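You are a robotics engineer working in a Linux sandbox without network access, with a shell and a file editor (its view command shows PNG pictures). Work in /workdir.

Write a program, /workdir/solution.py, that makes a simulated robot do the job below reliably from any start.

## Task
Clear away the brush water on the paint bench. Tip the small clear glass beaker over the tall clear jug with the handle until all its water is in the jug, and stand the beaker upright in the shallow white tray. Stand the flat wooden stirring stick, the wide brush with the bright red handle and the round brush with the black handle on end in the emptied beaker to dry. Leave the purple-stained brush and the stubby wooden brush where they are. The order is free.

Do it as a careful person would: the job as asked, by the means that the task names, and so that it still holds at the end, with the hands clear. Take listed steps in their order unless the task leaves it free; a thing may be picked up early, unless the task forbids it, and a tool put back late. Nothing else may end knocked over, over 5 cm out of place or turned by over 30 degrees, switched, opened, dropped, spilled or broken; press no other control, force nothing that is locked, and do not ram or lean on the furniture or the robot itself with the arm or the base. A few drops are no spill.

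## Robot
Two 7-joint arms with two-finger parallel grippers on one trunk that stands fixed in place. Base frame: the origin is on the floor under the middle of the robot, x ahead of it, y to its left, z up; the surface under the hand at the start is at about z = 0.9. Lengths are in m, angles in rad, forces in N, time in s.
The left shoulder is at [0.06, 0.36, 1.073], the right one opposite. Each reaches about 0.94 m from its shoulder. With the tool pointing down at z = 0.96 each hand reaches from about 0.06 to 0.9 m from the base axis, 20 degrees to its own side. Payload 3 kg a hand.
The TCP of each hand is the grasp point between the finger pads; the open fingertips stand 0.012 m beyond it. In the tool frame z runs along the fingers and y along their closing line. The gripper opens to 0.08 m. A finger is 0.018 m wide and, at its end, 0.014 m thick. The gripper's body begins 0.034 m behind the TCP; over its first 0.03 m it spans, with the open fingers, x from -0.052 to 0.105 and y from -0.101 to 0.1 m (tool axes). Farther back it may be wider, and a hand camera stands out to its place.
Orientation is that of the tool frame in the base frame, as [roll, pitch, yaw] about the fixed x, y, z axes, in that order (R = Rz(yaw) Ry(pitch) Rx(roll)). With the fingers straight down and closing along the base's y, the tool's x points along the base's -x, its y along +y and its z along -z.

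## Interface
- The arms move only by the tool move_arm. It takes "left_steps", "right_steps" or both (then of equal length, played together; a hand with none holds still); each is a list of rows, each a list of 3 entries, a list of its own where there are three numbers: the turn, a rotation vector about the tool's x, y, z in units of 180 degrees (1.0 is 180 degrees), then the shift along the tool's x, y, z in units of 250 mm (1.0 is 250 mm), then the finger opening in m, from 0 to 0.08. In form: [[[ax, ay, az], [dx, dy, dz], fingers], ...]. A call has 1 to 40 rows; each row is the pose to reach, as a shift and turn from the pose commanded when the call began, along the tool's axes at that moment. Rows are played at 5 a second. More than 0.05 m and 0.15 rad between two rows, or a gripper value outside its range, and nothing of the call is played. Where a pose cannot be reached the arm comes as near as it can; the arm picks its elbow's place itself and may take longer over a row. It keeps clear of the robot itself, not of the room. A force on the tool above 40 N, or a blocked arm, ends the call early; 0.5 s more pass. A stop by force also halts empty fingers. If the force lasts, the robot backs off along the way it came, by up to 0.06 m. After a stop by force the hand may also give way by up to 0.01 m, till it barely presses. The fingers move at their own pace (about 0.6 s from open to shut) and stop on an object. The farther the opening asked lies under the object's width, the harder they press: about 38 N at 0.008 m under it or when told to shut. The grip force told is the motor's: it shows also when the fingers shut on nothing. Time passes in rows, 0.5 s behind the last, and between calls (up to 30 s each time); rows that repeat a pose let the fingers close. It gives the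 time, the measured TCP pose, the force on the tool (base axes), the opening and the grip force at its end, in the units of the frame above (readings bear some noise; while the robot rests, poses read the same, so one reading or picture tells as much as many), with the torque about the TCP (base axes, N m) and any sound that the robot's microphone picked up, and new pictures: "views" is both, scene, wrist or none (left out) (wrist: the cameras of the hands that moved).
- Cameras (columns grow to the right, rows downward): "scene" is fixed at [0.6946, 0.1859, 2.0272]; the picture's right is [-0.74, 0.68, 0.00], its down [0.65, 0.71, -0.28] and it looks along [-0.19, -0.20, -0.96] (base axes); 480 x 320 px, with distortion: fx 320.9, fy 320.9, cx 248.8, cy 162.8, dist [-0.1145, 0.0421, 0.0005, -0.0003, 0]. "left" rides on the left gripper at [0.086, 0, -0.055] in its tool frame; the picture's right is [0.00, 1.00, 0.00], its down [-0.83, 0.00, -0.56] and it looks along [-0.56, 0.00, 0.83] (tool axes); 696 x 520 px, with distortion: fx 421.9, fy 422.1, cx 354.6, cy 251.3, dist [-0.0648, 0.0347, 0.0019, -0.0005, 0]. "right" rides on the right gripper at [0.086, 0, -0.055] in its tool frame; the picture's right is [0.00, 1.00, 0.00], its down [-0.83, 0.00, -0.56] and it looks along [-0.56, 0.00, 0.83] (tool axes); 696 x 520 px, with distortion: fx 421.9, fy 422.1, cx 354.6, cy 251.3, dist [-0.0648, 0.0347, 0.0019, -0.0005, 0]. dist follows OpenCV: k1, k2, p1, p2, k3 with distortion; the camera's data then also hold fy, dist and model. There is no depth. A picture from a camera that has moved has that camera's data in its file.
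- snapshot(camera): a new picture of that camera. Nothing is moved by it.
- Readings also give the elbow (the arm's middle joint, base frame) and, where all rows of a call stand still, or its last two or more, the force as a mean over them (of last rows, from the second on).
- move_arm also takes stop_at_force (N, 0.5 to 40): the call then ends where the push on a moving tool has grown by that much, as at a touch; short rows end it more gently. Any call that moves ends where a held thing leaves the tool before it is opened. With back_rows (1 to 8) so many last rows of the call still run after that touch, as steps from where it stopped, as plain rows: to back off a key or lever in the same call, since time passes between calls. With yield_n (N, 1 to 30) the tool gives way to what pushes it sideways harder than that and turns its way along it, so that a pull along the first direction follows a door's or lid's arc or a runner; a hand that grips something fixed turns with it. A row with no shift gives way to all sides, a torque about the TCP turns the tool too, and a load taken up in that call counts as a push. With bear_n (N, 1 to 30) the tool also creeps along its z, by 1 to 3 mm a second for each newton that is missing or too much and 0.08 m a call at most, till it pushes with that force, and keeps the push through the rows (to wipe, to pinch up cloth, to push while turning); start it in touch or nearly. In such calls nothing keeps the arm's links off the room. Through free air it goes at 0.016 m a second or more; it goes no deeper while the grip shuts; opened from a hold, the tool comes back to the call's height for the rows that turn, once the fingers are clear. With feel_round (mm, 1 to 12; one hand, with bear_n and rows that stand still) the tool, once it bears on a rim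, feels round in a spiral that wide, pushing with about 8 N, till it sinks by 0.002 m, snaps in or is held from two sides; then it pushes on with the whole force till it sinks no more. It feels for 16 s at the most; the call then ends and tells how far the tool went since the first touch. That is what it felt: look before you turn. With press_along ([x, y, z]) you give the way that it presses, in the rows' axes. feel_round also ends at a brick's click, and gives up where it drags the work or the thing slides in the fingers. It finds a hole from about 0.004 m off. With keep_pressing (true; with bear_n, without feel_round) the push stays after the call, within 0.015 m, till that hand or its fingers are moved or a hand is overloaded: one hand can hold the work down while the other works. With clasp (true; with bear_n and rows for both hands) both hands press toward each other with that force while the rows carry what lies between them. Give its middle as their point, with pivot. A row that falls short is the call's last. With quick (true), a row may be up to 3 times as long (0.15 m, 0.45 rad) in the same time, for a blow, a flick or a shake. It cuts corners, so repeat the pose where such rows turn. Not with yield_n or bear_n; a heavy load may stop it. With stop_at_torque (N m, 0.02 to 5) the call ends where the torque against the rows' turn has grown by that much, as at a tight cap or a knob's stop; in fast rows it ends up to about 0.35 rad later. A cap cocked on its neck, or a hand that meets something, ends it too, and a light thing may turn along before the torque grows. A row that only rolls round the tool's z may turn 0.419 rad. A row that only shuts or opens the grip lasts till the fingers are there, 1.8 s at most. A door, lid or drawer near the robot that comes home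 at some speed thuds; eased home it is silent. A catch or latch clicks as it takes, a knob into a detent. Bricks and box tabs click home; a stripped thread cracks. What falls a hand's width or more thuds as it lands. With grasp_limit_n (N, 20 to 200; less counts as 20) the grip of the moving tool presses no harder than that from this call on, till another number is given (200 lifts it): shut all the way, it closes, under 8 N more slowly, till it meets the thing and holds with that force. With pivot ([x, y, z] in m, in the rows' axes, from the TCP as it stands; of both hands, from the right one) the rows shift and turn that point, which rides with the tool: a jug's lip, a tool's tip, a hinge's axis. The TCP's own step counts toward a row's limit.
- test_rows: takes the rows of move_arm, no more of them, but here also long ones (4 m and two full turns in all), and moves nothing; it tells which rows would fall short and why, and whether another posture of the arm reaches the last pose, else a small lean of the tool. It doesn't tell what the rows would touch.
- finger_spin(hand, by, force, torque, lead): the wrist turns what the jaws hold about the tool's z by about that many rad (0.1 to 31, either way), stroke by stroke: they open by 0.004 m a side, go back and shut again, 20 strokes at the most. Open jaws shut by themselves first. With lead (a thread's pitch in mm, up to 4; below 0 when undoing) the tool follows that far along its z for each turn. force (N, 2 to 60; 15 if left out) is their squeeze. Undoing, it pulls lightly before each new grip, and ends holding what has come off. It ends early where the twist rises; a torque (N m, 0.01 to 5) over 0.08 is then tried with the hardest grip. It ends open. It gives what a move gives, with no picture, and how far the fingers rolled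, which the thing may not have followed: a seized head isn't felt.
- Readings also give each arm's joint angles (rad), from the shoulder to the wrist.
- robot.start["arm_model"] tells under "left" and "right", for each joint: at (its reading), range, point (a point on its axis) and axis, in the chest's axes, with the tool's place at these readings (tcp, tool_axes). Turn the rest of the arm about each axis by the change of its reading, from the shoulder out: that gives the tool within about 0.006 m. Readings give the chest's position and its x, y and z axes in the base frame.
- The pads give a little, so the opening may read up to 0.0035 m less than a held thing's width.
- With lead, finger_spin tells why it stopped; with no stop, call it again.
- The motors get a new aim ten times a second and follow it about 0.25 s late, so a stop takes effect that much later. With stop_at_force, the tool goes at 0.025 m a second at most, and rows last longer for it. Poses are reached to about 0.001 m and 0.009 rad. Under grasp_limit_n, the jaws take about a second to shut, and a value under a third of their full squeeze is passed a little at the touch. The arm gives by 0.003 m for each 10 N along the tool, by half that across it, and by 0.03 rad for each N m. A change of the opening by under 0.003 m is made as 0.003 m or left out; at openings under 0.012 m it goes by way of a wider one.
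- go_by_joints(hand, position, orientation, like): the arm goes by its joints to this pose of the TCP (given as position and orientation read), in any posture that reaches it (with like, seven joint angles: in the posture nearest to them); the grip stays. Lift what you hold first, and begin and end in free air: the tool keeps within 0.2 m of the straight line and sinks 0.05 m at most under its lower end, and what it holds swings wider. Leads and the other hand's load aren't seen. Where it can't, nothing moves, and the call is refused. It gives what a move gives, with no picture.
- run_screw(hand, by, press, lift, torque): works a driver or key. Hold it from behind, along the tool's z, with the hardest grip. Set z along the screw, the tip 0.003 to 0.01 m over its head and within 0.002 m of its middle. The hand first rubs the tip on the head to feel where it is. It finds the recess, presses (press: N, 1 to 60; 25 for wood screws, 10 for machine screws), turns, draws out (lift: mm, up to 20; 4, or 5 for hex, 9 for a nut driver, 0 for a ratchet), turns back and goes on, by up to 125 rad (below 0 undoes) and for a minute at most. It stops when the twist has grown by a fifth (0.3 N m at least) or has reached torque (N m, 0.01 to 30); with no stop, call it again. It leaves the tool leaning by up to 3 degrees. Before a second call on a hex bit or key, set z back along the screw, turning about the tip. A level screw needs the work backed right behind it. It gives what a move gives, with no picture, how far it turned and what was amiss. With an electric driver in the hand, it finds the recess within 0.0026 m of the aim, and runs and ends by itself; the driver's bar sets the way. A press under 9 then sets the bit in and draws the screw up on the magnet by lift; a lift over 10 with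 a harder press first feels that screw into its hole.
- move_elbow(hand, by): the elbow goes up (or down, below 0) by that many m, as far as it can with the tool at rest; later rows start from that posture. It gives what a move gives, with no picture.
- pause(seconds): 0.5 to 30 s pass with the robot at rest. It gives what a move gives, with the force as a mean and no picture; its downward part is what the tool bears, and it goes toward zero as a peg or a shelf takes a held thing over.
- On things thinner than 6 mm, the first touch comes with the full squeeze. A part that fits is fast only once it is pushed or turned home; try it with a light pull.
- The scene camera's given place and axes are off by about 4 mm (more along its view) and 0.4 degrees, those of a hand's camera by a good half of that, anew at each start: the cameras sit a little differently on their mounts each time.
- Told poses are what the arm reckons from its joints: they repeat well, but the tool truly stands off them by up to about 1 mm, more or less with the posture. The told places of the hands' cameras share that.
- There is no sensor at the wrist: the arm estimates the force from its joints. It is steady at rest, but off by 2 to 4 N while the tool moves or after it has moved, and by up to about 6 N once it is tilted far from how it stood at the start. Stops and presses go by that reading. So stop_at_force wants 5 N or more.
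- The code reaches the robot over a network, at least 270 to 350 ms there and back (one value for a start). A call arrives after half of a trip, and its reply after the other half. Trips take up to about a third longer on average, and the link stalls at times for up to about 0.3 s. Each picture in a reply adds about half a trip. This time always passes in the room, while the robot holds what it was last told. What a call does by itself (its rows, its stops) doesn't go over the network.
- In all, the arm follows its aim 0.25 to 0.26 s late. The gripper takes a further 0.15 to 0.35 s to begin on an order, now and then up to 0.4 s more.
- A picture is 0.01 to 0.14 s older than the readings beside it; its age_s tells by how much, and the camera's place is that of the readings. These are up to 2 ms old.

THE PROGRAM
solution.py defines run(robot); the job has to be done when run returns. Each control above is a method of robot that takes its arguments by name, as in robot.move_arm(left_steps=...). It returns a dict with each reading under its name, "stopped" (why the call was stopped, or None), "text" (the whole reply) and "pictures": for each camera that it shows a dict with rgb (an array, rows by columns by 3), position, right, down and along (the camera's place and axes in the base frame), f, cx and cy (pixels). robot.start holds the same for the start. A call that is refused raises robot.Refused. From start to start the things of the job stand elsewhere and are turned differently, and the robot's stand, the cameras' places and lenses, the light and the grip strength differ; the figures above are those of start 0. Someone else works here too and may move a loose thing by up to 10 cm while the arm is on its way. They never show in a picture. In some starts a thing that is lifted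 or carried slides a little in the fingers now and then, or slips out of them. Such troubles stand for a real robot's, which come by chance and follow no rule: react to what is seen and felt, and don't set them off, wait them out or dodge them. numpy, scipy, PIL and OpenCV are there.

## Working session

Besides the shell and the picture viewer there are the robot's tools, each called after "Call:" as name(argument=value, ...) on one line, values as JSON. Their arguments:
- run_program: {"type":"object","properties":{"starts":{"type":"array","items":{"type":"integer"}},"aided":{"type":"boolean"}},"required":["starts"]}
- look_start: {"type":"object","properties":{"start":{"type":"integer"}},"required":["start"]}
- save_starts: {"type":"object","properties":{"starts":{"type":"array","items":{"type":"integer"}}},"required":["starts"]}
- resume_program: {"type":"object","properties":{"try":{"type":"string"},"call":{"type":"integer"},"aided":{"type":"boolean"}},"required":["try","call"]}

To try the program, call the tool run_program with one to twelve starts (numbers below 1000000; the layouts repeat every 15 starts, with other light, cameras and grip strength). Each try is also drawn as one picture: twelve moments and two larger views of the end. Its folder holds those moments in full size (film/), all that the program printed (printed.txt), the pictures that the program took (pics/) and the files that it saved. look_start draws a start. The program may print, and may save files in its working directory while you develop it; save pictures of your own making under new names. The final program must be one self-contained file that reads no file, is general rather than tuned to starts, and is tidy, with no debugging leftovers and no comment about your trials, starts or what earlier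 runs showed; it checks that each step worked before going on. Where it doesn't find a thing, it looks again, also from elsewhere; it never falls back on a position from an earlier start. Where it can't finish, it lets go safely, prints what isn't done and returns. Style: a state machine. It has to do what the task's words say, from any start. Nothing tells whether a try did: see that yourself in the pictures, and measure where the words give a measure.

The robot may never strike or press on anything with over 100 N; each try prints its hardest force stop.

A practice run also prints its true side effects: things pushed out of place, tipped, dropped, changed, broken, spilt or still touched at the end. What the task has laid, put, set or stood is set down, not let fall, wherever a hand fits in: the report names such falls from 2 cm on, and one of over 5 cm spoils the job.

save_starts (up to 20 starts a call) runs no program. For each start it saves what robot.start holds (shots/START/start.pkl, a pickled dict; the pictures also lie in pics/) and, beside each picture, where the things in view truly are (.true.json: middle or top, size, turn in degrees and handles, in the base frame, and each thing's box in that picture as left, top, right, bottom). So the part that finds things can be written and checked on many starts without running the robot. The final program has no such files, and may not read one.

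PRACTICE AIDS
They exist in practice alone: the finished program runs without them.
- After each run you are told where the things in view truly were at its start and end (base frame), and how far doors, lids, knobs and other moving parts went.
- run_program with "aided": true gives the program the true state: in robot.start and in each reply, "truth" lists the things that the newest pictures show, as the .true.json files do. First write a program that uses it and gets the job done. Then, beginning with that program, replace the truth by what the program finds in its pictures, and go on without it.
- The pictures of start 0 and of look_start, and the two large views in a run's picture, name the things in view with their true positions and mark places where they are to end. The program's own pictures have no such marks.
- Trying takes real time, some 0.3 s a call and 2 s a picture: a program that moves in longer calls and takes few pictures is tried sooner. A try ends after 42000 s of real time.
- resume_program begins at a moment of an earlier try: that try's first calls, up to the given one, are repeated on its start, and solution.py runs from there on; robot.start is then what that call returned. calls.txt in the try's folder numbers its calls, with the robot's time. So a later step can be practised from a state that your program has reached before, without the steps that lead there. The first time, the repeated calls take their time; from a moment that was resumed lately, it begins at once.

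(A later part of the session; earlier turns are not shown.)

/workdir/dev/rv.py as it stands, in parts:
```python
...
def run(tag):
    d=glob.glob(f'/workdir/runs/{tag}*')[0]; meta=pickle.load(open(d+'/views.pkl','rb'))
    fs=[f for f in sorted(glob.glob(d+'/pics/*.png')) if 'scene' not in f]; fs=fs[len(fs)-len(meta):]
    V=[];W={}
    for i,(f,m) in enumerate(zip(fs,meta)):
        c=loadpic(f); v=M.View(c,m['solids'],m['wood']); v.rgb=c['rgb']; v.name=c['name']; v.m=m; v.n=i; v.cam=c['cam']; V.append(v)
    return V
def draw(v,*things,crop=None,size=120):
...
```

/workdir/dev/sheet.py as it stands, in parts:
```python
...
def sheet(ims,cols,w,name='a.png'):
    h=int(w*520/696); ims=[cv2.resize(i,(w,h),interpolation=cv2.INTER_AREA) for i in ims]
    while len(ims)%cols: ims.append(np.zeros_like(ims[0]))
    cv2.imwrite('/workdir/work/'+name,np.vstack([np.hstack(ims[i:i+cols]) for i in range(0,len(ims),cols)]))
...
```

```bash
cd /workdir/runs && cat 011_start35/log.txt | cut -c1-190 | head -150
```

```text
   0.0    0m SURVEY None
  28.2    1m   seek jug [0, 1, 2] 0.50 at 0.748,-0.007,0.970 err [-3.8 -5.1  0. ] T yaw 96.0 tilt 0
  28.2    1m   seek tray [0, 1, 2] 0.85 at 0.552,0.167,0.904 err [-4.  -3.5  1. ] T yaw 171.0 tilt None
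  28.2    1m   seek beaker [0, 1, 2] 0.81 at 0.679,-0.241,0.945 tilt 0 err [-1.5 -6.   0. ] T yaw -97.0 tilt 0
  28.2    1m   seek stick [0, 1, 2] 0.51 at 0.520,0.024,0.902 az -2 rise 0 err [-1.2 -2.   0.5] T yaw 178.0 tilt 0
  28.2    1m   seek wide [0, 1, 2] 0.86 at 0.518,-0.238,0.907 az -40 rise 0 err [ 0.  -5.5  0. ] T yaw -40.0 tilt 0
  28.2    1m   seek round [0, 1, 2] 0.87 at 0.536,-0.316,0.907 az 180 rise 0 err [-1.5 -5.7  0. ] T yaw 180.0 tilt 0
  28.2    1m TAKE_BEAKER beaker
  46.0    2m   move left cost 5.7 az -45 grip [ 2.  37.7 80.9] dq 0.02
  46.0    2m   refit beaker [10] 0.37 at 0.682,-0.239,0.945 tilt 0 err [ 2.3 -4.1  0. ] T yaw -97.0 tilt 0
  46.0    2m   seek beaker [10] 0.52 at 0.674,-0.233,0.945 tilt 0 err [-6.5  2.1  0. ] T yaw -97.0 tilt 0
  48.4    2m   refit beaker [11] 0.44 at 0.671,-0.229,0.945 tilt 0 err [-9.5  6.3  0. ] T yaw -97.0 tilt 0
  48.4    2m   seek beaker [11] None
  51.9    2m   feel left [ 0.2 -0.2  0.4] [1.6, 2.4, 2.1]
  53.9    2m   shut left 0.0052 30.0
  56.1    2m POUR beaker
  66.2    3m   move left cost 2.5 az 60 grip [ 2.  37.7 80.9] dq 0.02
  71.6    3m   watch right bearing -100 rise 46 dist 0.52
  71.6    3m   held beaker [12, 13] 0.19 at 0.724,-0.049,1.095 tilt 7 err [ 1.7 -1.3 -6.4] T yaw -3.0 tilt 2 change [13.   7.2] | nominal  [-1.5 -5.7  1. ] 
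  71.6    3m   refit jug [12, 13] 0.63 at 0.756,-0.002,0.970 err [ 4.8 -0.2  0. ] T yaw 96.0 tilt 0
  75.7    3m   refit jug [14, 15] 0.68 at 0.756,-0.000,0.970 err [4.5 1.6 0. ] T yaw 96.0 tilt 0
  90.1    9m   held beaker [16, 17] 0.19 at 0.734,-0.044,1.120 tilt 104 err [-2.3 -8.8  2.3] T yaw -41.0 tilt 114 change [17.5 11.5] | nominal  [2.7 1.4 3.8] 
  90.1    9m   refit jug [16, 17] 0.71 at 0.755,-0.004,0.970 err [ 4.1 -2.1  0. ] T yaw 96.0 tilt 0
  99.0    9m PLACE_BEAKER beaker
 106.0    9m   move left cost 1.6 az 15 grip [ 2.  37.7 80.9] dq 0.03
 108.5   10m   watch right bearing -40 rise 32 dist 0.30
 108.5   10m   held beaker [18, 19] 0.34 at 0.557,0.168,0.991 tilt 2 err [-0.4 -1.2 -3. ] T yaw -48.0 tilt 2 change [6.8 2.3] | nominal  [-4.4 -2.   0.5] 
 108.5   10m   refit tray [18, 19] 1.15 at 0.558,0.171,0.904 err [2.  0.5 1. ] T yaw 171.0 tilt None
 114.0   10m    STOP move_arm stopped in row 17 (left hand): the force on the tool changed by as much as was asked; the commanded pose now l [('left', 0.0052, [0.5505, 0.2073, 0.9869])]
 114.0   10m   feel left [ 0.3 -0.2 10. ] [0.1, 2.0, 2.3]
 118.4   10m    TRUTH moved beaker [557. 169. 994.] -> [563. 173. 949.] -48.0 0
 118.4   10m   refit beaker [20, 21] 0.85 at 0.564,0.174,0.949 tilt 0 err [0.8 1.4 0. ] T yaw -48.0 tilt 0
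 118.4   10m TAKE_ROD stick
 129.7   10m   move left cost 1.2 az 178 grip [146.    0.   10.5] dq 0.05
 129.7   10m   refit stick [22] 0.44 at 0.517,0.024,0.902 az -2 rise 0 err [-3.5 -1.6  0.5] T yaw 178.0 tilt 0
 129.7   10m   seek stick [22] None
 132.7   11m   refit stick [23] 0.39 at 0.517,0.025,0.902 az -2 rise 0 err [-4.  -1.1  0.5] T yaw 178.0 tilt 0
 132.7   11m   seek stick [23] None
 136.0   11m   feel left [-0.3  0.3 -0.2] [-0.1, 0.5, 1.7]
 138.1   11m   shut left 0.0148 30.0
 140.3   11m STAND_ROD stick
 147.5   11m   move left cost 0.7 az 60 grip [146.    0.   10.5] dq 0.03
 152.4   11m   watch right bearing -60 rise 32 dist 0.40
 152.4   11m   held stick [24, 25] 0.75 at 0.598,0.236,1.081 az 60 rise 65 err [ 2.1  4.5 -3.4] T yaw 60.0 tilt 64 change [8.5 0.9] | nominal  [1.1 2.8 4. ] 
 152.4   11m   refit beaker [24, 25] 0.89 at 0.567,0.175,0.949 tilt 0 err [3.8 2.2 0. ] T yaw -48.0 tilt 0
 161.7   12m    STOP move_arm stopped in row 36 (left hand): the force on the tool changed by as much as was asked; the commanded pose now l [('left', 0.0148, [0.5843, 0.2037, 1.05])]
 161.7   12m   feel left [ 0.6 -0.7  7. ] [-1.3, 3.0, 3.6]
 166.4   12m INSPECT stick
 171.5   12m   watch left bearing -160 rise 46 dist 0.30
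 171.5   12m   watch right bearing -59 rise 33 dist 0.40
 171.5   12m    TRUTH moved stick [ 596.  231. 1084.] -> [575. 189. 975.] 58.0 55
 171.5   12m   refit beaker [26, 27] 0.81 at 0.563,0.174,0.949 tilt 0 err [0.3 0.9 0. ] T yaw -48.0 tilt 0
 171.5   12m   standing stick [26, 27] 0.63 at 0.578,0.193,0.976 az 58 rise 55 err [2.9 3.6 0.7] T yaw 58.0 tilt 55
 171.5   12m   refit tray [26, 27] 0.97 at 0.555,0.169,0.904 err [-1.5 -1.2  1. ] T yaw 171.0 tilt None
 171.5   12m TAKE_ROD wide
 183.2   12m   move right cost 3.7 az -40 grip [128.7   0.    8.7] dq 0.11
 183.2   12m   refit wide [28] 0.91 at 0.518,-0.237,0.907 az -40 rise 0 err [-0.3 -4.6  0. ] T yaw -40.0 tilt 0
 185.5   13m   refit wide [29] 0.92 at 0.518,-0.236,0.907 az -40 rise 0 err [-0.3 -4.1  0. ] T yaw -40.0 tilt 0
 188.6   13m   feel right [-0.3  0.3  0.6] [0.9, -1.4, -0.3]
 190.6   13m   shut right 0.0185 30.1
 193.0   13m STAND_ROD wide
 202.9   13m   move right cost 1.7 az 75 grip [128.7   0.    8.7] dq 0.04
 205.6   13m   watch left bearing 120 rise 46 dist 0.40
 205.6   13m   held wide [30, 31] 0.51 at 0.557,0.220,1.106 az 75 rise 75 err [-1.8 -3.7 -0.6] T yaw 74.0 tilt 76 change [6.4 0.6] | nominal  [0.8 0.7 1.9] 
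 205.6   13m   refit beaker [30, 31] 0.76 at 0.562,0.168,0.949 tilt 0 err [-1.2 -4.7  0. ] T yaw -48.0 tilt 0
 214.0   14m    STOP move_arm stopped in row 31 (right hand): the force on the tool changed by as much as was asked; the commanded pose now  [('right', 0.0185, [0.5484, 0.1944, 1.0388])]
 214.0   14m   feel right [ 0.1  0.7 11.9] [1.3, 2.5, 0.7]
 218.4   14m INSPECT wide
 221.3   14m   watch right bearing -140 rise 46 dist 0.30
 221.3   14m   watch left bearing 119 rise 45 dist 0.41
 221.3   14m    TRUTH moved wide [ 559.  224. 1107.] -> [ 562.  199. 1000.] 56.0 69
 221.3   14m   refit beaker [32, 33] 0.77 at 0.560,0.167,0.949 tilt 0 err [-1.3 -5.7  0. ] T yaw -48.0 tilt 0
 221.3   14m   standing stick [32, 33] 0.50 at 0.577,0.183,0.977 az 58 rise 56 err [ 1.6 -2.5  0.6] T yaw 58.0 tilt 56
 221.3   14m   standing wide [32, 33] 0.47 at 0.561,0.193,0.999 az 58 rise 69 err [-0.6 -5.8 -1. ] T yaw 56.0 tilt 69
 221.3   14m   refit tray [32, 33] 1.08 at 0.553,0.165,0.904 err [-3.  -5.2  1. ] T yaw 171.0 tilt None
 221.3   14m TAKE_ROD round
 233.9   15m   move left cost 6.2 az 180 grip [164.6   0.    7.1] dq 0.02
 233.9   15m   refit round [34] 0.83 at 0.534,-0.312,0.907 az 179 rise 0 err [-2.7 -1.3  0. ] T yaw 180.0 tilt 0
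 237.3   15m   refit round [35] 0.23 at 0.519,-0.312,0.907 az 180 rise 0 err [-18.   -1.3   0. ] T yaw 180.0 tilt 0
 237.3   15m   seek round [35] None
 237.3   15m !!! TROUBLE the round is not where it was
 237.3   15m RECOVER round
 240.3   15m SEARCH round
 254.6   15m   seek round [36, 37, 38] 0.87 at 0.536,-0.316,0.907 az 179 rise 0 err [-1.5 -4.9  0. ] T yaw 180.0 tilt 0
 254.6   15m TAKE_ROD round
 264.9   16m   move left cost 6.1 az 179 grip [164.6   0.    7.1] dq 0.01
 264.9   16m   refit round [39] 0.80 at 0.533,-0.313,0.907 az 179 rise 0 err [-3.7 -1.6  0. ] T yaw 180.0 tilt 0
 268.3   16m   refit round [40] 0.22 at 0.519,-0.312,0.907 az 180 rise 0 err [-18.5  -1.3   0. ] T yaw 180.0 tilt 0
 268.3   16m   seek round [40] None
 268.3   16m !!! TROUBLE the round is not where it was
 268.3   16m RECOVER round
 271.2   16m SEARCH round
 284.4   16m   seek round [41, 42, 43] 0.88 at 0.536,-0.316,0.907 az 179 rise 0 err [-1.5 -5.3  0. ] T yaw 180.0 tilt 0
 284.4   16m TAKE_ROD round
 294.1   17m   move left cost 6.2 az 179 grip [164.6   0.    7.1] dq 0.01
 294.1   17m   refit round [44] 0.80 at 0.534,-0.313,0.907 az 179 rise 0 err [-3.5 -1.6  0. ] T yaw 180.0 tilt 0
 297.3   17m   refit round [45] 0.26 at 0.527,-0.313,0.907 az 180 rise 0 err [-9.7 -1.9  0. ] T yaw 180.0 tilt 0
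 297.3   17m   seek round [45] None
 297.3   17m !!! TROUBLE the round is not where it was
 297.3   17m RECOVER round
 300.3   17m SEARCH round
 312.7   17m   seek round [46, 47, 48] 0.88 at 0.536,-0.316,0.907 az 179 rise 0 err [-1.5 -4.8  0. ] T yaw 180.0 tilt 0
 312.7   17m TAKE_ROD round
 324.2   18m   move left cost 6.1 az 179 grip [164.6   0.    7.1] dq 0.02
 324.2   18m   refit round [49] 0.81 at 0.534,-0.312,0.907 az 179 rise 0 err [-3.2 -1.3  0. ] T yaw 180.0 tilt 0
 327.6   18m   refit round [50] 0.25 at 0.527,-0.309,0.907 az 177 rise 0 err [-10.2   1.7   0. ] T yaw 180.0 tilt 0
 327.6   18m   seek round [50] None
 327.6   18m !!! TROUBLE the round is not where it was
 327.6   18m RECOVER round
 330.5   18m SEARCH round
 343.8   18m   seek round [51, 52, 53] 0.87 at 0.536,-0.316,0.907 az 179 rise 0 err [-1.5 -4.9  0. ] T yaw 180.0 tilt 0
 343.8   18m TAKE_ROD round
 353.7   19m   move left cost 6.1 az 179 grip [164.6   0.    7.1] dq 0.01
 353.7   19m   refit round [54] 0.80 at 0.534,-0.312,0.907 az 179 rise 0 err [-3.5 -1.3  0. ] T yaw 180.0 tilt 0
 356.1   19m   refit round [55] 0.26 at 0.528,-0.310,0.907 az 178 rise 0 err [-8.7  0.8  0. ] T yaw 180.0 tilt 0
 356.1   19m   seek round [55] None
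 356.1   19m !!! TROUBLE the round is not where it was
 356.1   19m RECOVER round
 359.0   19m SEARCH round
 373.1   19m   seek round [56, 57, 58] 0.88 at 0.536,-0.316,0.907 az 179 rise 0 err [-1.5 -4.9  0. ] T yaw 180.0 tilt 0
 373.1   19m TAKE_ROD round
 384.2   20m   move left cost 6.1 az 179 grip [164.6   0.    7.1] dq 0.03
 384.2   20m   refit round [59] 0.80 at 0.534,-0.312,0.907 az 179 rise 0 err [-3.5 -1.3  0. ] T yaw 180.0 tilt 0
 387.5   20m   refit round [60] 0.21 at 0.524,-0.313,0.907 az 180 rise 0 err [-13.2  -1.8   0. ] T yaw 180.0 tilt 0
 387.5   20m   seek round [60] None
 387.5   20m !!! TROUBLE the round is not where it was
 387.5   20m RECOVER round
 390.6   20m SEARCH round
 402.4   20m   seek round [61, 62, 63] 0.88 at 0.536,-0.316,0.907 az 179 rise 0 err [-1.5 -4.9  0. ] T yaw 180.0 tilt 0
 402.4   20m FINISH None
 407.1   20m END ['the round black brush is not seen to stand in the beaker'] real 1228s
```

```bash
cd /workdir/runs && cat 011_start40/log.txt | cut -c1-190; echo; cat 011_start44/log.txt | cut -c1-190
```

```text
   0.0    0m SURVEY None
  26.2    1m   seek jug [0, 1, 2] 0.65 at 0.724,-0.014,0.970 err [-1.3 -0.4  0. ] T yaw -100.0 tilt 0
  26.2    1m   seek tray [0, 1, 2] 1.13 at 0.559,0.299,0.904 err [-0.5  1.   1. ] T yaw 58.0 tilt None
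  26.2    1m   seek beaker [0, 1, 2] 0.81 at 0.784,-0.232,0.945 tilt 0 err [-2.1  0.6  0. ] T yaw 104.0 tilt 0
  26.2    1m   seek stick [0, 1, 2] 0.75 at 0.496,-0.015,0.902 az 101 rise 0 err [-0.5  1.5  0.5] T yaw 101.0 tilt 0
  26.2    1m   seek wide [0, 1, 2] 0.90 at 0.562,-0.094,0.907 az 86 rise 0 err [0.1 2.9 0. ] T yaw 86.0 tilt 0
  26.2    1m   seek round [0, 1, 2] 0.88 at 0.500,-0.357,0.907 az 69 rise 0 err [-0.4  2.7  0. ] T yaw 70.0 tilt 0
  26.2    1m TAKE_BEAKER beaker
  45.3    2m   move right cost 7.3 az -60 grip [  2.  -37.1  73.8] dq 0.00
  45.3    2m   refit beaker [10] 0.89 at 0.787,-0.233,0.945 tilt 0 err [ 0.5 -0.1  0. ] T yaw 104.0 tilt 0
  47.7    2m   refit beaker [11] 0.78 at 0.787,-0.233,0.945 tilt 0 err [ 1.3 -0.1  0. ] T yaw 104.0 tilt 0
  51.3    2m   feel right [-0.5  0.1 -0.4] [-0.8, 0.5, 1.7]
  53.8    2m   shut right 0.0049 19.5
  56.2    2m POUR beaker
  65.2    2m   move right cost 3.3 az -60 grip [  2.  -37.1  73.8] dq 0.02
  70.4    3m   watch left bearing 100 rise 32 dist 0.30
  70.4    3m   held beaker [12, 13] 0.30 at 0.697,0.031,1.100 tilt 0 err [ 0.6  0.7 -2.5] T yaw 100.0 tilt 0 change [2.8 0. ] | nominal  [-0.5  2.3 -0.5] 
  70.4    3m   refit jug [12, 13] 0.54 at 0.724,-0.013,0.970 err [-1.3  0.3  0. ] T yaw -100.0 tilt 0
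  74.5    3m   refit jug [14, 15] 0.55 at 0.724,-0.014,0.970 err [-0.9 -1.2  0. ] T yaw -100.0 tilt 0
  89.0    9m   held beaker [16, 17] 0.17 at 0.691,0.048,1.120 tilt 89 err [-13.4  30.6   0.9] T yaw -19.0 tilt 116 change [44.3 26.9] | nominal  [1.3 0.4 3.1] 
  89.0    9m   refit jug [16, 17] 0.76 at 0.724,-0.013,0.970 err [-1.3 -0.   0. ] T yaw -100.0 tilt 0
  98.0   11m PLACE_BEAKER beaker
 108.8   14m   move right cost 2.1 az -15 grip [  2.  -37.1  73.8] dq 0.03
 111.6   15m   watch left bearing 100 rise 46 dist 0.40
 111.6   15m   held beaker [18, 19] 0.62 at 0.544,0.274,0.994 tilt 2 err [-1.4  1.7 -0.7] T yaw 145.0 tilt 0 change [2.4 2. ] | nominal  [-2.   1.8  0.3] 
 111.6   15m   refit tray [18, 19] 1.02 at 0.558,0.298,0.904 err [-0.7  0.3  1. ] T yaw 58.0 tilt None
 117.2   17m    STOP move_arm stopped in row 18 (right hand): the force on the tool changed by as much as was asked; the commanded pose now  [('right', 0.0049, [0.5345, 0.2366, 0.9775])]
 117.2   17m   feel right [0.1 0.  7.7] [-1.5, 0.8, 1.7]
 121.8   18m    TRUTH moved beaker [545. 272. 995.] -> [544. 272. 949.] 145.0 0
 121.8   18m   refit beaker [20, 21] 0.87 at 0.545,0.272,0.949 tilt 0 err [0.5 0.  0. ] T yaw 145.0 tilt 0
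 121.8   18m TAKE_ROD stick
 133.8   21m   move left cost 1.0 az 101 grip [146.    0.   10.5] dq 0.17
 133.8   21m   refit stick [22] 0.69 at 0.496,-0.018,0.902 az 101 rise 0 err [ 0.3 -1.2  0.5] T yaw 101.0 tilt 0
 136.3   22m   refit stick [23] 0.52 at 0.496,-0.019,0.902 az 100 rise 0 err [-0.1 -1.8  0.5] T yaw 101.0 tilt 0
 136.3   22m   seek stick [23] 0.54 at 0.496,-0.021,0.902 az 100 rise 0 err [ 0.2 -3.7  0.5] T yaw 101.0 tilt 0
 139.7   22m   feel left [ 0.4 -0.1  0. ] [-0.5, -1.6, 1.5]
 141.7   23m   shut left 0.0148 19.7
 143.9   24m STAND_ROD stick
 149.1   25m   move left cost 0.7 az 60 grip [146.    0.   10.5] dq 0.03
 154.2   27m   watch right bearing -60 rise 32 dist 0.40
 154.2   27m   held stick [24, 25] 0.59 at 0.578,0.330,1.086 az 60 rise 64 err [-1.  -0.9 -3.4] T yaw 60.0 tilt 64 change [2. 0.] | nominal  [-0.6 -0.2 -1.6] 
 154.2   27m   refit beaker [24, 25] 0.90 at 0.544,0.268,0.949 tilt 0 err [ 0.2 -4.1  0. ] T yaw 145.0 tilt 0
 163.4   30m    STOP move_arm stopped in row 35 (left hand): the force on the tool changed by as much as was asked; the commanded pose now l [('left', 0.0148, [0.5609, 0.2975, 1.0438])]
 163.4   30m   feel left [-0.5 -0.3  8. ] [-4.4, -0.5, -0.2]
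 168.1   31m INSPECT stick
 173.1   33m   watch left bearing -160 rise 46 dist 0.30
 173.1   33m   watch right bearing -58 rise 33 dist 0.39
 173.1   33m    TRUTH moved stick [ 579.  331. 1089.] -> [555. 287. 975.] 55.0 55
 173.1   33m   refit beaker [26, 27] 0.81 at 0.544,0.270,0.949 tilt 0 err [ 0.3 -0.8  0. ] T yaw 145.0 tilt 0
 173.1   33m   standing stick [26, 27] 0.68 at 0.554,0.288,0.975 az 54 rise 55 err [-0.8  0.5  0.1] T yaw 55.0 tilt 55
 173.1   33m   refit tray [26, 27] 1.27 at 0.557,0.294,0.904 err [-1.7 -3.7  1. ] T yaw 58.0 tilt None
 173.1   33m TAKE_ROD wide
 183.0   36m   move left cost 9.8 az 86 grip [127.6   0.    7.1] dq 0.05
 183.0   36m   refit wide [28] 0.85 at 0.562,-0.100,0.907 az 86 rise 0 err [-0.2 -3.4  0. ] T yaw 86.0 tilt 0
 185.7   37m   refit wide [29] 0.64 at 0.562,-0.098,0.907 az 86 rise 0 err [-0.2 -1.3  0. ] T yaw 86.0 tilt 0
 188.8   38m   feel left [-0.6 -0.2  0.1] [-1.8, -0.5, -0.3]
 190.8   38m   shut left 0.0186 19.6
 193.3   39m STAND_ROD wide
 200.0   41m   move left cost 2.6 az 60 grip [127.6   0.    7.1] dq 0.03
 205.9   43m   watch right bearing -140 rise 32 dist 0.52
 205.9   44m   held wide [30, 31] 0.72 at 0.577,0.294,1.108 az 61 rise 75 err [-0.5 -1.9 -1.6] T yaw 59.0 tilt 79 change [3.1 1.1] | nominal  [-0.6 -0.6 -1.2] 
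 205.9   44m   refit beaker [30, 31] 0.79 at 0.545,0.269,0.949 tilt 0 err [ 1.5 -1.6  0. ] T yaw 145.0 tilt 0
 214.3   46m    STOP move_arm stopped in row 32 (left hand): the force on the tool changed by as much as was asked; the commanded pose now l [('left', 0.0186, [0.5709, 0.2709, 1.0341])]
 214.3   46m   feel left [ 0.1 -0.2  8.9] [-4.2, 0.1, -0.9]
 219.1   48m INSPECT wide
 225.3   49m   watch left bearing 120 rise 46 dist 0.30
 225.3   49m   watch right bearing -140 rise 32 dist 0.52
 225.3   50m    TRUTH moved wide [ 578.  296. 1110.] -> [ 570.  279. 1001.] 61.0 73
 225.3   50m   refit beaker [32, 33] 0.76 at 0.548,0.267,0.949 tilt 0 err [ 0.5 -1.4  0. ] T yaw 144.0 tilt 0
 225.3   50m   standing stick [32, 33] 0.64 at 0.554,0.287,0.977 az 62 rise 56 err [ 2.6 -0.2  0.6] T yaw 61.0 tilt 57
 225.3   50m   standing wide [32, 33] 0.50 at 0.573,0.277,1.000 az 61 rise 70 err [ 2.8 -2.5 -1.2] T yaw 61.0 tilt 73
 225.3   50m   refit tray [32, 33] 1.17 at 0.558,0.296,0.904 err [-1.2 -2.5  1. ] T yaw 58.0 tilt None
 225.3   50m TAKE_ROD round
 232.8   52m   move right cost 4.2 az 69 grip [148.7   0.    8.7] dq 0.05
 232.8   52m   refit round [34] 0.89 at 0.499,-0.357,0.907 az 70 rise 0 err [-1.3  3.1  0. ] T yaw 70.0 tilt 0
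 235.4   53m   refit round [35] 0.91 at 0.499,-0.356,0.907 az 70 rise 0 err [-1.4  3.6  0. ] T yaw 70.0 tilt 0
 238.4   54m   feel right [ 0.4  0.1 -0.2] [-1.5, 0.5, 1.7]
 240.8   54m   shut right 0.0141 19.6
 244.2   56m STAND_ROD round
 253.4   59m   move right cost 3.2 az 60 grip [148.7   0.    8.7] dq 0.01
 256.6   60m   watch left bearing 120 rise 32 dist 0.40
 256.6   60m   held round [36, 37] 0.58 at 0.572,0.289,1.118 az 60 rise 76 err [0.9 1.1 3.9] T yaw 61.0 tilt 76 change [0. 0.] | nominal  [0.9 1.1 3.9] 
 256.6   60m   refit beaker [36, 37] 0.78 at 0.548,0.268,0.949 tilt 0 err [0.5 0.5 0. ] T yaw 144.0 tilt 0
 264.5   62m    STOP move_arm stopped in row 29 (right hand): the force on the tool changed by as much as was asked; the commanded pose now  [('right', 0.0141, [0.5572, 0.2732, 1.0597])]
 264.5   62m   feel right [ 0.1  1.1 13.4] [-1.3, 0.5, 1.6]
 269.2   63m INSPECT round
 272.0   64m   watch right bearing -140 rise 46 dist 0.30
 272.0   64m   watch left bearing 120 rise 32 dist 0.40
 272.0   64m    TRUTH moved round [ 571.  288. 1114.] -> [ 562.  273. 1010.] 54.0 71
 272.0   65m   refit beaker [38, 39] 0.78 at 0.546,0.265,0.949 tilt 0 err [-0.8  0.1  0. ] T yaw 144.0 tilt 0
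 272.0   65m   standing stick [38, 39] 0.62 at 0.546,0.289,0.979 az 62 rise 60 err [-0.4  1.8  1.5] T yaw 61.0 tilt 60
 272.0   65m   standing wide [38, 39] 0.21 at 0.566,0.285,0.998 az 81 rise 68 err [-1.5 -0.7 -2.6] T yaw 73.0 tilt 71
 272.0   65m   standing round [38, 39] 0.51 at 0.562,0.274,1.009 az 57 rise 71 err [-0.2  1.4 -0.6] T yaw 54.0 tilt 71
 272.0   65m   refit tray [38, 39] 1.04 at 0.557,0.298,0.904 err [-2.  0.  1.] T yaw 58.0 tilt None
 272.0   65m FINISH None
 279.4   66m END [] real 3982s

   0.0    0m SURVEY None
  25.3    1m   seek jug [0, 1, 2] 0.70 at 0.703,0.042,0.970 err [-3.4 -1.3  0. ] T yaw 175.0 tilt 0
  25.3    1m   seek tray [0, 1, 2] 1.36 at 0.568,0.284,0.904 err [-1.5 -3.5  1. ] T yaw -81.0 tilt None
  25.3    1m   seek beaker [0, 1, 2] 0.76 at 0.667,-0.129,0.945 tilt 0 err [-0.5 -0.9  0. ] T yaw -66.0 tilt 0
  25.3    1m   seek stick [0, 1, 2] 0.60 at 0.528,0.092,0.902 az 123 rise 0 err [-1.1 -2.2  0.5] T yaw -56.0 tilt 0
  25.3    1m   seek wide [0, 1, 2] 0.88 at 0.526,-0.045,0.907 az -164 rise 0 err [ 0.3 -0.9  0. ] T yaw -164.0 tilt 0
  25.3    1m   seek round [0, 1, 2] 0.88 at 0.572,-0.474,0.907 az 178 rise 0 err [0.  2.4 0. ] T yaw 177.0 tilt 0
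  25.3    1m TAKE_BEAKER beaker
  45.0    2m   move left cost 4.9 az 15 grip [ 2.  37.7 80.9] dq 0.00
  45.0    2m   refit beaker [10] 0.70 at 0.667,-0.130,0.945 tilt 0 err [ 0.3 -2.4  0. ] T yaw -66.0 tilt 0
  47.3    2m   refit beaker [11] 0.51 at 0.668,-0.130,0.945 tilt 0 err [ 1.  -2.4  0. ] T yaw -66.0 tilt 0
  47.3    2m   seek beaker [11] 0.51 at 0.668,-0.130,0.945 tilt 0 err [ 0.9 -2.5  0. ] T yaw -66.0 tilt 0
  50.7    2m   feel left [ 0.  -0.   0.1] [2.5, 0.8, -0.9]
  52.7    2m   shut left 0.0048 31.5
  54.9    3m POUR beaker
  61.6    3m   move left cost 1.1 az 45 grip [ 2.  37.7 80.9] dq 0.01
  69.0    3m   watch right bearing -80 rise 32 dist 0.30
  69.0    3m   held beaker [12, 13] 0.34 at 0.668,0.006,1.098 tilt 3 err [ 1.  -2.2 -3.9] T yaw -29.0 tilt 1 change [7.3 2.6] | nominal  [-1.9 -4.6  0.6] 
  69.0    3m   refit jug [12, 13] 0.58 at 0.706,0.039,0.970 err [ 0.3 -4.3  0. ] T yaw 175.0 tilt 0
  73.2    4m   refit jug [14, 15] 0.69 at 0.706,0.039,0.970 err [-0. -4.  0.] T yaw 175.0 tilt 0
  87.5    9m   held beaker [16, 17] 0.22 at 0.680,0.014,1.121 tilt 110 err [-0.6 -3.   2. ] T yaw -53.0 tilt 118 change [5.3 6. ] | nominal  [-0.5 -3.   2.6] 
  87.5    9m   refit jug [16, 17] 0.64 at 0.706,0.040,0.970 err [-0.  -3.6  0. ] T yaw 175.0 tilt 0
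  96.3   12m PLACE_BEAKER beaker
 103.2   14m   move left cost 1.5 az 30 grip [ 0.2 38.1 85.5] dq 0.03
 105.2   14m   watch right bearing -60 rise 46 dist 0.40
 105.2   15m   held beaker [18, 19] 0.48 at 0.571,0.254,0.995 tilt 1 err [ 0.3 -2.  -1.6] T yaw -44.0 tilt 2 change [2.6 1.1] | nominal  [ 0.3 -2.3 -4.1] 
 105.2   15m   refit tray [18, 19] 1.08 at 0.570,0.284,0.904 err [ 0.5 -2.7  1. ] T yaw -81.0 tilt None
 110.9   16m    STOP move_arm stopped in row 18 (left hand): the force on the tool changed by as much as was asked; the commanded pose now l [('left', 0.0048, [0.5551, 0.2874, 0.987])]
 110.9   16m   feel left [ 0.1 -0.1  5.5] [1.0, 0.8, 1.1]
 115.3   18m    TRUTH moved beaker [571. 256. 997.] -> [572. 256. 949.] -44.0 0
 115.3   18m   refit beaker [20, 21] 0.82 at 0.574,0.255,0.949 tilt 0 err [ 2.  -1.2  0. ] T yaw -44.0 tilt 0
 115.3   18m TAKE_ROD stick
 121.4   19m   move left cost 12.8 az 123 grip [101.3   0.   10.5] dq 0.14
 121.4   19m   refit stick [22] 0.71 at 0.528,0.090,0.902 az 124 rise 0 err [-0.5 -4.3  0.5] T yaw -56.0 tilt 0
 123.8   20m   refit stick [23] 0.56 at 0.528,0.090,0.902 az 124 rise 0 err [-0.5 -4.3  0.5] T yaw -56.0 tilt 0
 126.7   21m   feel left [0.  0.2 0.4] [0.8, 1.8, 0.8]
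 128.7   21m   shut left 0.015 31.4
 130.9   22m PUT_DOWN stick
 142.6   25m   move left cost 0.3 az 60 grip [101.3   0.   10.5] dq 0.05
 147.2   27m    STOP move_arm stopped in row 19 (left hand): the force on the tool changed by as much as was asked; the commanded pose now l [('left', 0.015, [0.571, -0.1333, 0.9135])]
 147.2   27m   feel left [ 0.3 -1.1  8.5] [-1.3, -0.9, 1.4]
 151.6   28m TAKE_ROD stick
 162.6   32m   move right cost 1.6 az -120 grip [146.    0.   10.5] dq 0.02
 162.6   32m    TRUTH moved stick [529.  94. 902.] -> [ 562. -149.  902.] -120.0 0
 162.6   32m   refit stick [24] 0.66 at 0.560,-0.146,0.902 az 60 rise 0 err [-1.8  2.5  0.5] T yaw -120.0 tilt 0
 165.4   33m   refit stick [25] 0.48 at 0.560,-0.146,0.902 az 61 rise 0 err [-1.5  3.   0.5] T yaw -120.0 tilt 0
 165.4   33m   seek stick [25] None
 168.6   34m   feel right [-0.2 -0.6 -0.6] [0.0, -0.1, 1.9]
 170.6   34m   shut right 0.015 30.7
 173.0   35m STAND_ROD stick
 181.2   38m   move right cost 1.3 az 30 grip [146.    0.   10.5] dq 0.01
 183.8   39m   watch left bearing 120 rise 32 dist 0.40
 183.8   39m   held stick [26, 27] 0.78 at 0.632,0.288,1.092 az 30 rise 63 err [-1.9 -1.4  1.7] T yaw 29.0 tilt 64 change [5.  1.1] | nominal  [-0.6 -0.7 -1.6] 
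 183.8   39m   refit beaker [26, 27] 0.91 at 0.571,0.253,0.949 tilt 0 err [-1.3 -2.7  0. ] T yaw -44.0 tilt 0
 192.9   42m    STOP move_arm stopped in row 36 (right hand): the force on the tool changed by as much as was asked; the commanded pose now  [('right', 0.015, [0.5999, 0.2712, 1.0423])]
 192.9   42m   feel right [-0.7  0.6  6.5] [3.8, -3.0, -2.5]
 197.8   43m INSPECT stick
 202.1   45m   watch right bearing -140 rise 46 dist 0.30
 202.1   45m   watch left bearing 118 rise 32 dist 0.40
 202.1   45m    TRUTH moved stick [ 634.  289. 1090.] -> [589. 266. 975.] 26.0 55
 202.1   45m   refit beaker [28, 29] 0.82 at 0.571,0.255,0.949 tilt 0 err [-1.3 -1.3  0. ] T yaw -44.0 tilt 0
 202.1   45m   standing stick [28, 29] 0.65 at 0.585,0.265,0.976 az 29 rise 55 err [-4.1 -1.3  0.6] T yaw 26.0 tilt 55
 202.1   45m   refit tray [28, 29] 1.06 at 0.566,0.285,0.904 err [-3.5 -1.7  1. ] T yaw -81.0 tilt None
 202.1   45m TAKE_ROD wide
 213.2   48m   move right cost 2.9 az -164 grip [139.7   0.    8.7] dq 0.03
 213.2   49m   refit wide [30] 0.91 at 0.526,-0.046,0.907 az -164 rise 0 err [-0.2 -2.5  0. ] T yaw -164.0 tilt 0
 215.5   49m   refit wide [31] 0.92 at 0.526,-0.047,0.907 az -163 rise 0 err [-0.4 -2.9  0. ] T yaw -164.0 tilt 0
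 218.5   50m   feel right [ 0.4 -0.4  0.2] [0.8, -1.1, -0.5]
 220.5   51m   shut right 0.0184 30.3
 222.9   52m STAND_ROD wide
 235.3   56m   move right cost 2.2 az 30 grip [139.7   0.    8.7] dq 0.02
 235.3   56m   watch left bearing 119 rise 32 dist 0.40
 235.3   56m   held wide [32, 33] 0.62 at 0.612,0.258,1.109 az 32 rise 75 err [-1.4 -1.6  1. ] T yaw 32.0 tilt 77 change [3.6 0.9] | nominal  [0.1 0.1 1.1] 
 235.3   56m   refit beaker [32, 33] 0.84 at 0.571,0.253,0.949 tilt 0 err [-1.3 -3.2  0. ] T yaw -44.0 tilt 0
 243.5   59m    STOP move_arm stopped in row 31 (right hand): the force on the tool changed by as much as was asked; the commanded pose now  [('right', 0.0184, [0.5927, 0.2436, 1.0485])]
 243.5   59m   feel right [-0.5  0.4 11. ] [2.9, -1.3, -1.5]
 248.2   60m INSPECT wide
 250.7   61m   watch right bearing -160 rise 46 dist 0.30
 250.7   61m   watch left bearing 118 rise 32 dist 0.40
 250.7   61m    TRUTH moved wide [ 613.  260. 1108.] -> [598. 259. 998.] 40.0 65
 250.7   61m   refit beaker [34, 35] 0.82 at 0.572,0.250,0.949 tilt 0 err [ 0.2 -1.2  0. ] T yaw -44.0 tilt 0
 250.7   61m   standing stick [34, 35] 0.69 at 0.578,0.267,0.978 az 40 rise 59 err [-4.9 -1.7  1.4] T yaw 38.0 tilt 58
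 250.7   61m   standing wide [34, 35] 0.47 at 0.595,0.258,0.998 az 45 rise 68 err [-3.1 -0.9  0.4] T yaw 40.0 tilt 65
 250.7   61m   refit tray [34, 35] 1.20 at 0.568,0.286,0.904 err [-1.5 -1.2  1. ] T yaw -81.0 tilt None
 250.7   61m TAKE_ROD round
 256.5   63m   move right cost 5.7 az 178 grip [164.6   0.    7.1] dq 0.01
 256.5   63m   refit round [36] 0.87 at 0.574,-0.474,0.907 az 178 rise 0 err [2.3 2.4 0. ] T yaw 177.0 tilt 0
 259.9   64m   refit round [37] 0.39 at 0.566,-0.473,0.907 az 178 rise 0 err [-6.5  2.9  0. ] T yaw 177.0 tilt 0
 259.9   64m   seek round [37] None
 263.3   65m   feel right [-0.3  0.2 -0.2] [0.1, 0.1, 1.2]
 265.3   66m   shut right 0.0136 31.4
 267.9   66m STAND_ROD round
 276.9   69m   move right cost 3.7 az -45 grip [164.6   0.    7.1] dq 0.03
 281.8   70m   watch left bearing 60 rise 46 dist 0.40
 281.8   70m   held round [38, 39] 0.37 at 0.594,0.203,1.118 az -43 rise 75 err [-0.6 -0.7  6.2] T yaw -45.0 tilt 76 change [4.7 1.4] | nominal  [ 1.3 -1.7  6.4] 
 281.8   70m   refit beaker [38, 39] 0.50 at 0.570,0.252,0.949 tilt 0 err [-2.5  1.4  0. ] T yaw -44.0 tilt 0
 281.8   70m   seek beaker [38, 39] 0.50 at 0.570,0.252,0.949 tilt 0 err [-2.5  1.1  0. ] T yaw -44.0 tilt 0
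 289.4   72m    STOP move_arm stopped in row 28 (right hand): the force on the tool changed by as much as was asked; the commanded pose now  [('right', 0.0136, [0.5792, 0.2162, 1.0775])]
 291.0   72m    STOP move_arm stopped in row 4 (right hand): the force on the tool changed by as much as was asked; the commanded pose now l [('right', 0.0136, [0.5798, 0.215, 1.0773])]
 291.0   72m   feel right [ 1.7 -1.8 16. ] [2.3, 0.0, -2.1]
 295.5   73m INSPECT round
 300.8   75m   watch right bearing 160 rise 46 dist 0.30
 300.8   75m   watch left bearing 58 rise 47 dist 0.39
 300.8   75m    TRUTH moved round [ 595.  204. 1112.] -> [ 600.  234. 1006.] -12.0 67
 300.8   75m   refit beaker [40, 41] 0.66 at 0.572,0.251,0.949 tilt 0 err [-0.6  0.1  0. ] T yaw -44.0 tilt 0
 300.8   75m   standing stick [40, 41] 0.47 at 0.589,0.267,0.977 az 26 rise 58 err [ 3.7 -7.8 -3.5] T yaw 28.0 tilt 65
 300.8   75m   standing wide [40, 41] 0.45 at 0.603,0.258,0.999 az 31 rise 69 err [ 3.7 -3.  -2.1] T yaw 39.0 tilt 72
 300.8   75m   standing round [40, 41] 0.47 at 0.600,0.233,1.009 az -9 rise 70 err [ 0.4 -1.4  2.5] T yaw -12.0 tilt 67
 300.8   75m   refit tray [40, 41] 1.16 at 0.567,0.286,0.904 err [-2.2 -1.   1. ] T yaw -81.0 tilt None
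 300.8   75m FINISH None
 312.8   77m END [] real 4643s
```

```bash
cd /workdir/runs && ls 011_start44 011_start44/film; cat 011_start44/printed.txt; cd /workdir/dev; cat sheet.py; cat > t20.py <<'E'
from rv import *
ims=[]
for tag,ns in (('011_start35',(34,35,10,11)),('011_start44',(36,37,22,23)),('011_start40',(28,29,34,35))):
    V=run(tag)
    for n in ns:
        v=V[n]; a=v.m['aim']; ims.append(draw(v,(a,v.m['places'][a])))
sheet(ims,4,480) if False else None
import cv2
ims=[cv2.resize(i,(480,360),interpolation=cv2.INTER_AREA) for i in ims]
cv2.imwrite('/workdir/work/a.png',np.vstack([np.hstack(ims[i:i+4]) for i in range(0,12,4)]))
E
python3 t20.py
```

```text
011_start44:
calls.txt
film
film.png
log.txt
pics
printed.txt
solution.py
views.pkl

011_start44/film:
00_0s.png
01_16s.png
02_47s.png
03_68s.png
04_85s.png
05_111s.png
06_135s.png
07_160s.png
08_193s.png
09_235s.png
10_280s.png
11_313s.png
The job is done.
import sys,pickle,cv2,numpy as np
def sheet(ims,cols,w,name='a.png'):
    h=int(w*520/696); ims=[cv2.resize(i,(w,h),interpolation=cv2.INTER_AREA) for i in ims]
    while len(ims)%cols: ims.append(np.zeros_like(ims[0]))
    cv2.imwrite('/workdir/work/'+name,np.vstack([np.hstack(ims[i:i+cols]) for i in range(0,len(ims),cols)]))
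if __name__=='__main__':
    import glob,os
    d=glob.glob('/workdir/runs/'+sys.argv[1]+'*')[0]; cols=int(sys.argv[2]); w=int(sys.argv[3])
    fs=sorted(glob.glob(d+'/pics/*.png'))
    if len(sys.argv)>4:
        sel=eval('list(range(%d))'%len(fs)+sys.argv[4]) if sys.argv[4][0]=='[' and ':' in sys.argv[4] else eval(sys.argv[4])
        fs=[fs[i] for i in sel]
    ims=[]
    for f in fs:
        i=cv2.resize(cv2.imread(f),(696,520)); cv2.putText(i,os.path.basename(f)[:-4],(5,30),0,1,(0,255,255),2); ims.append(i)
    sheet(ims,cols,w)
```

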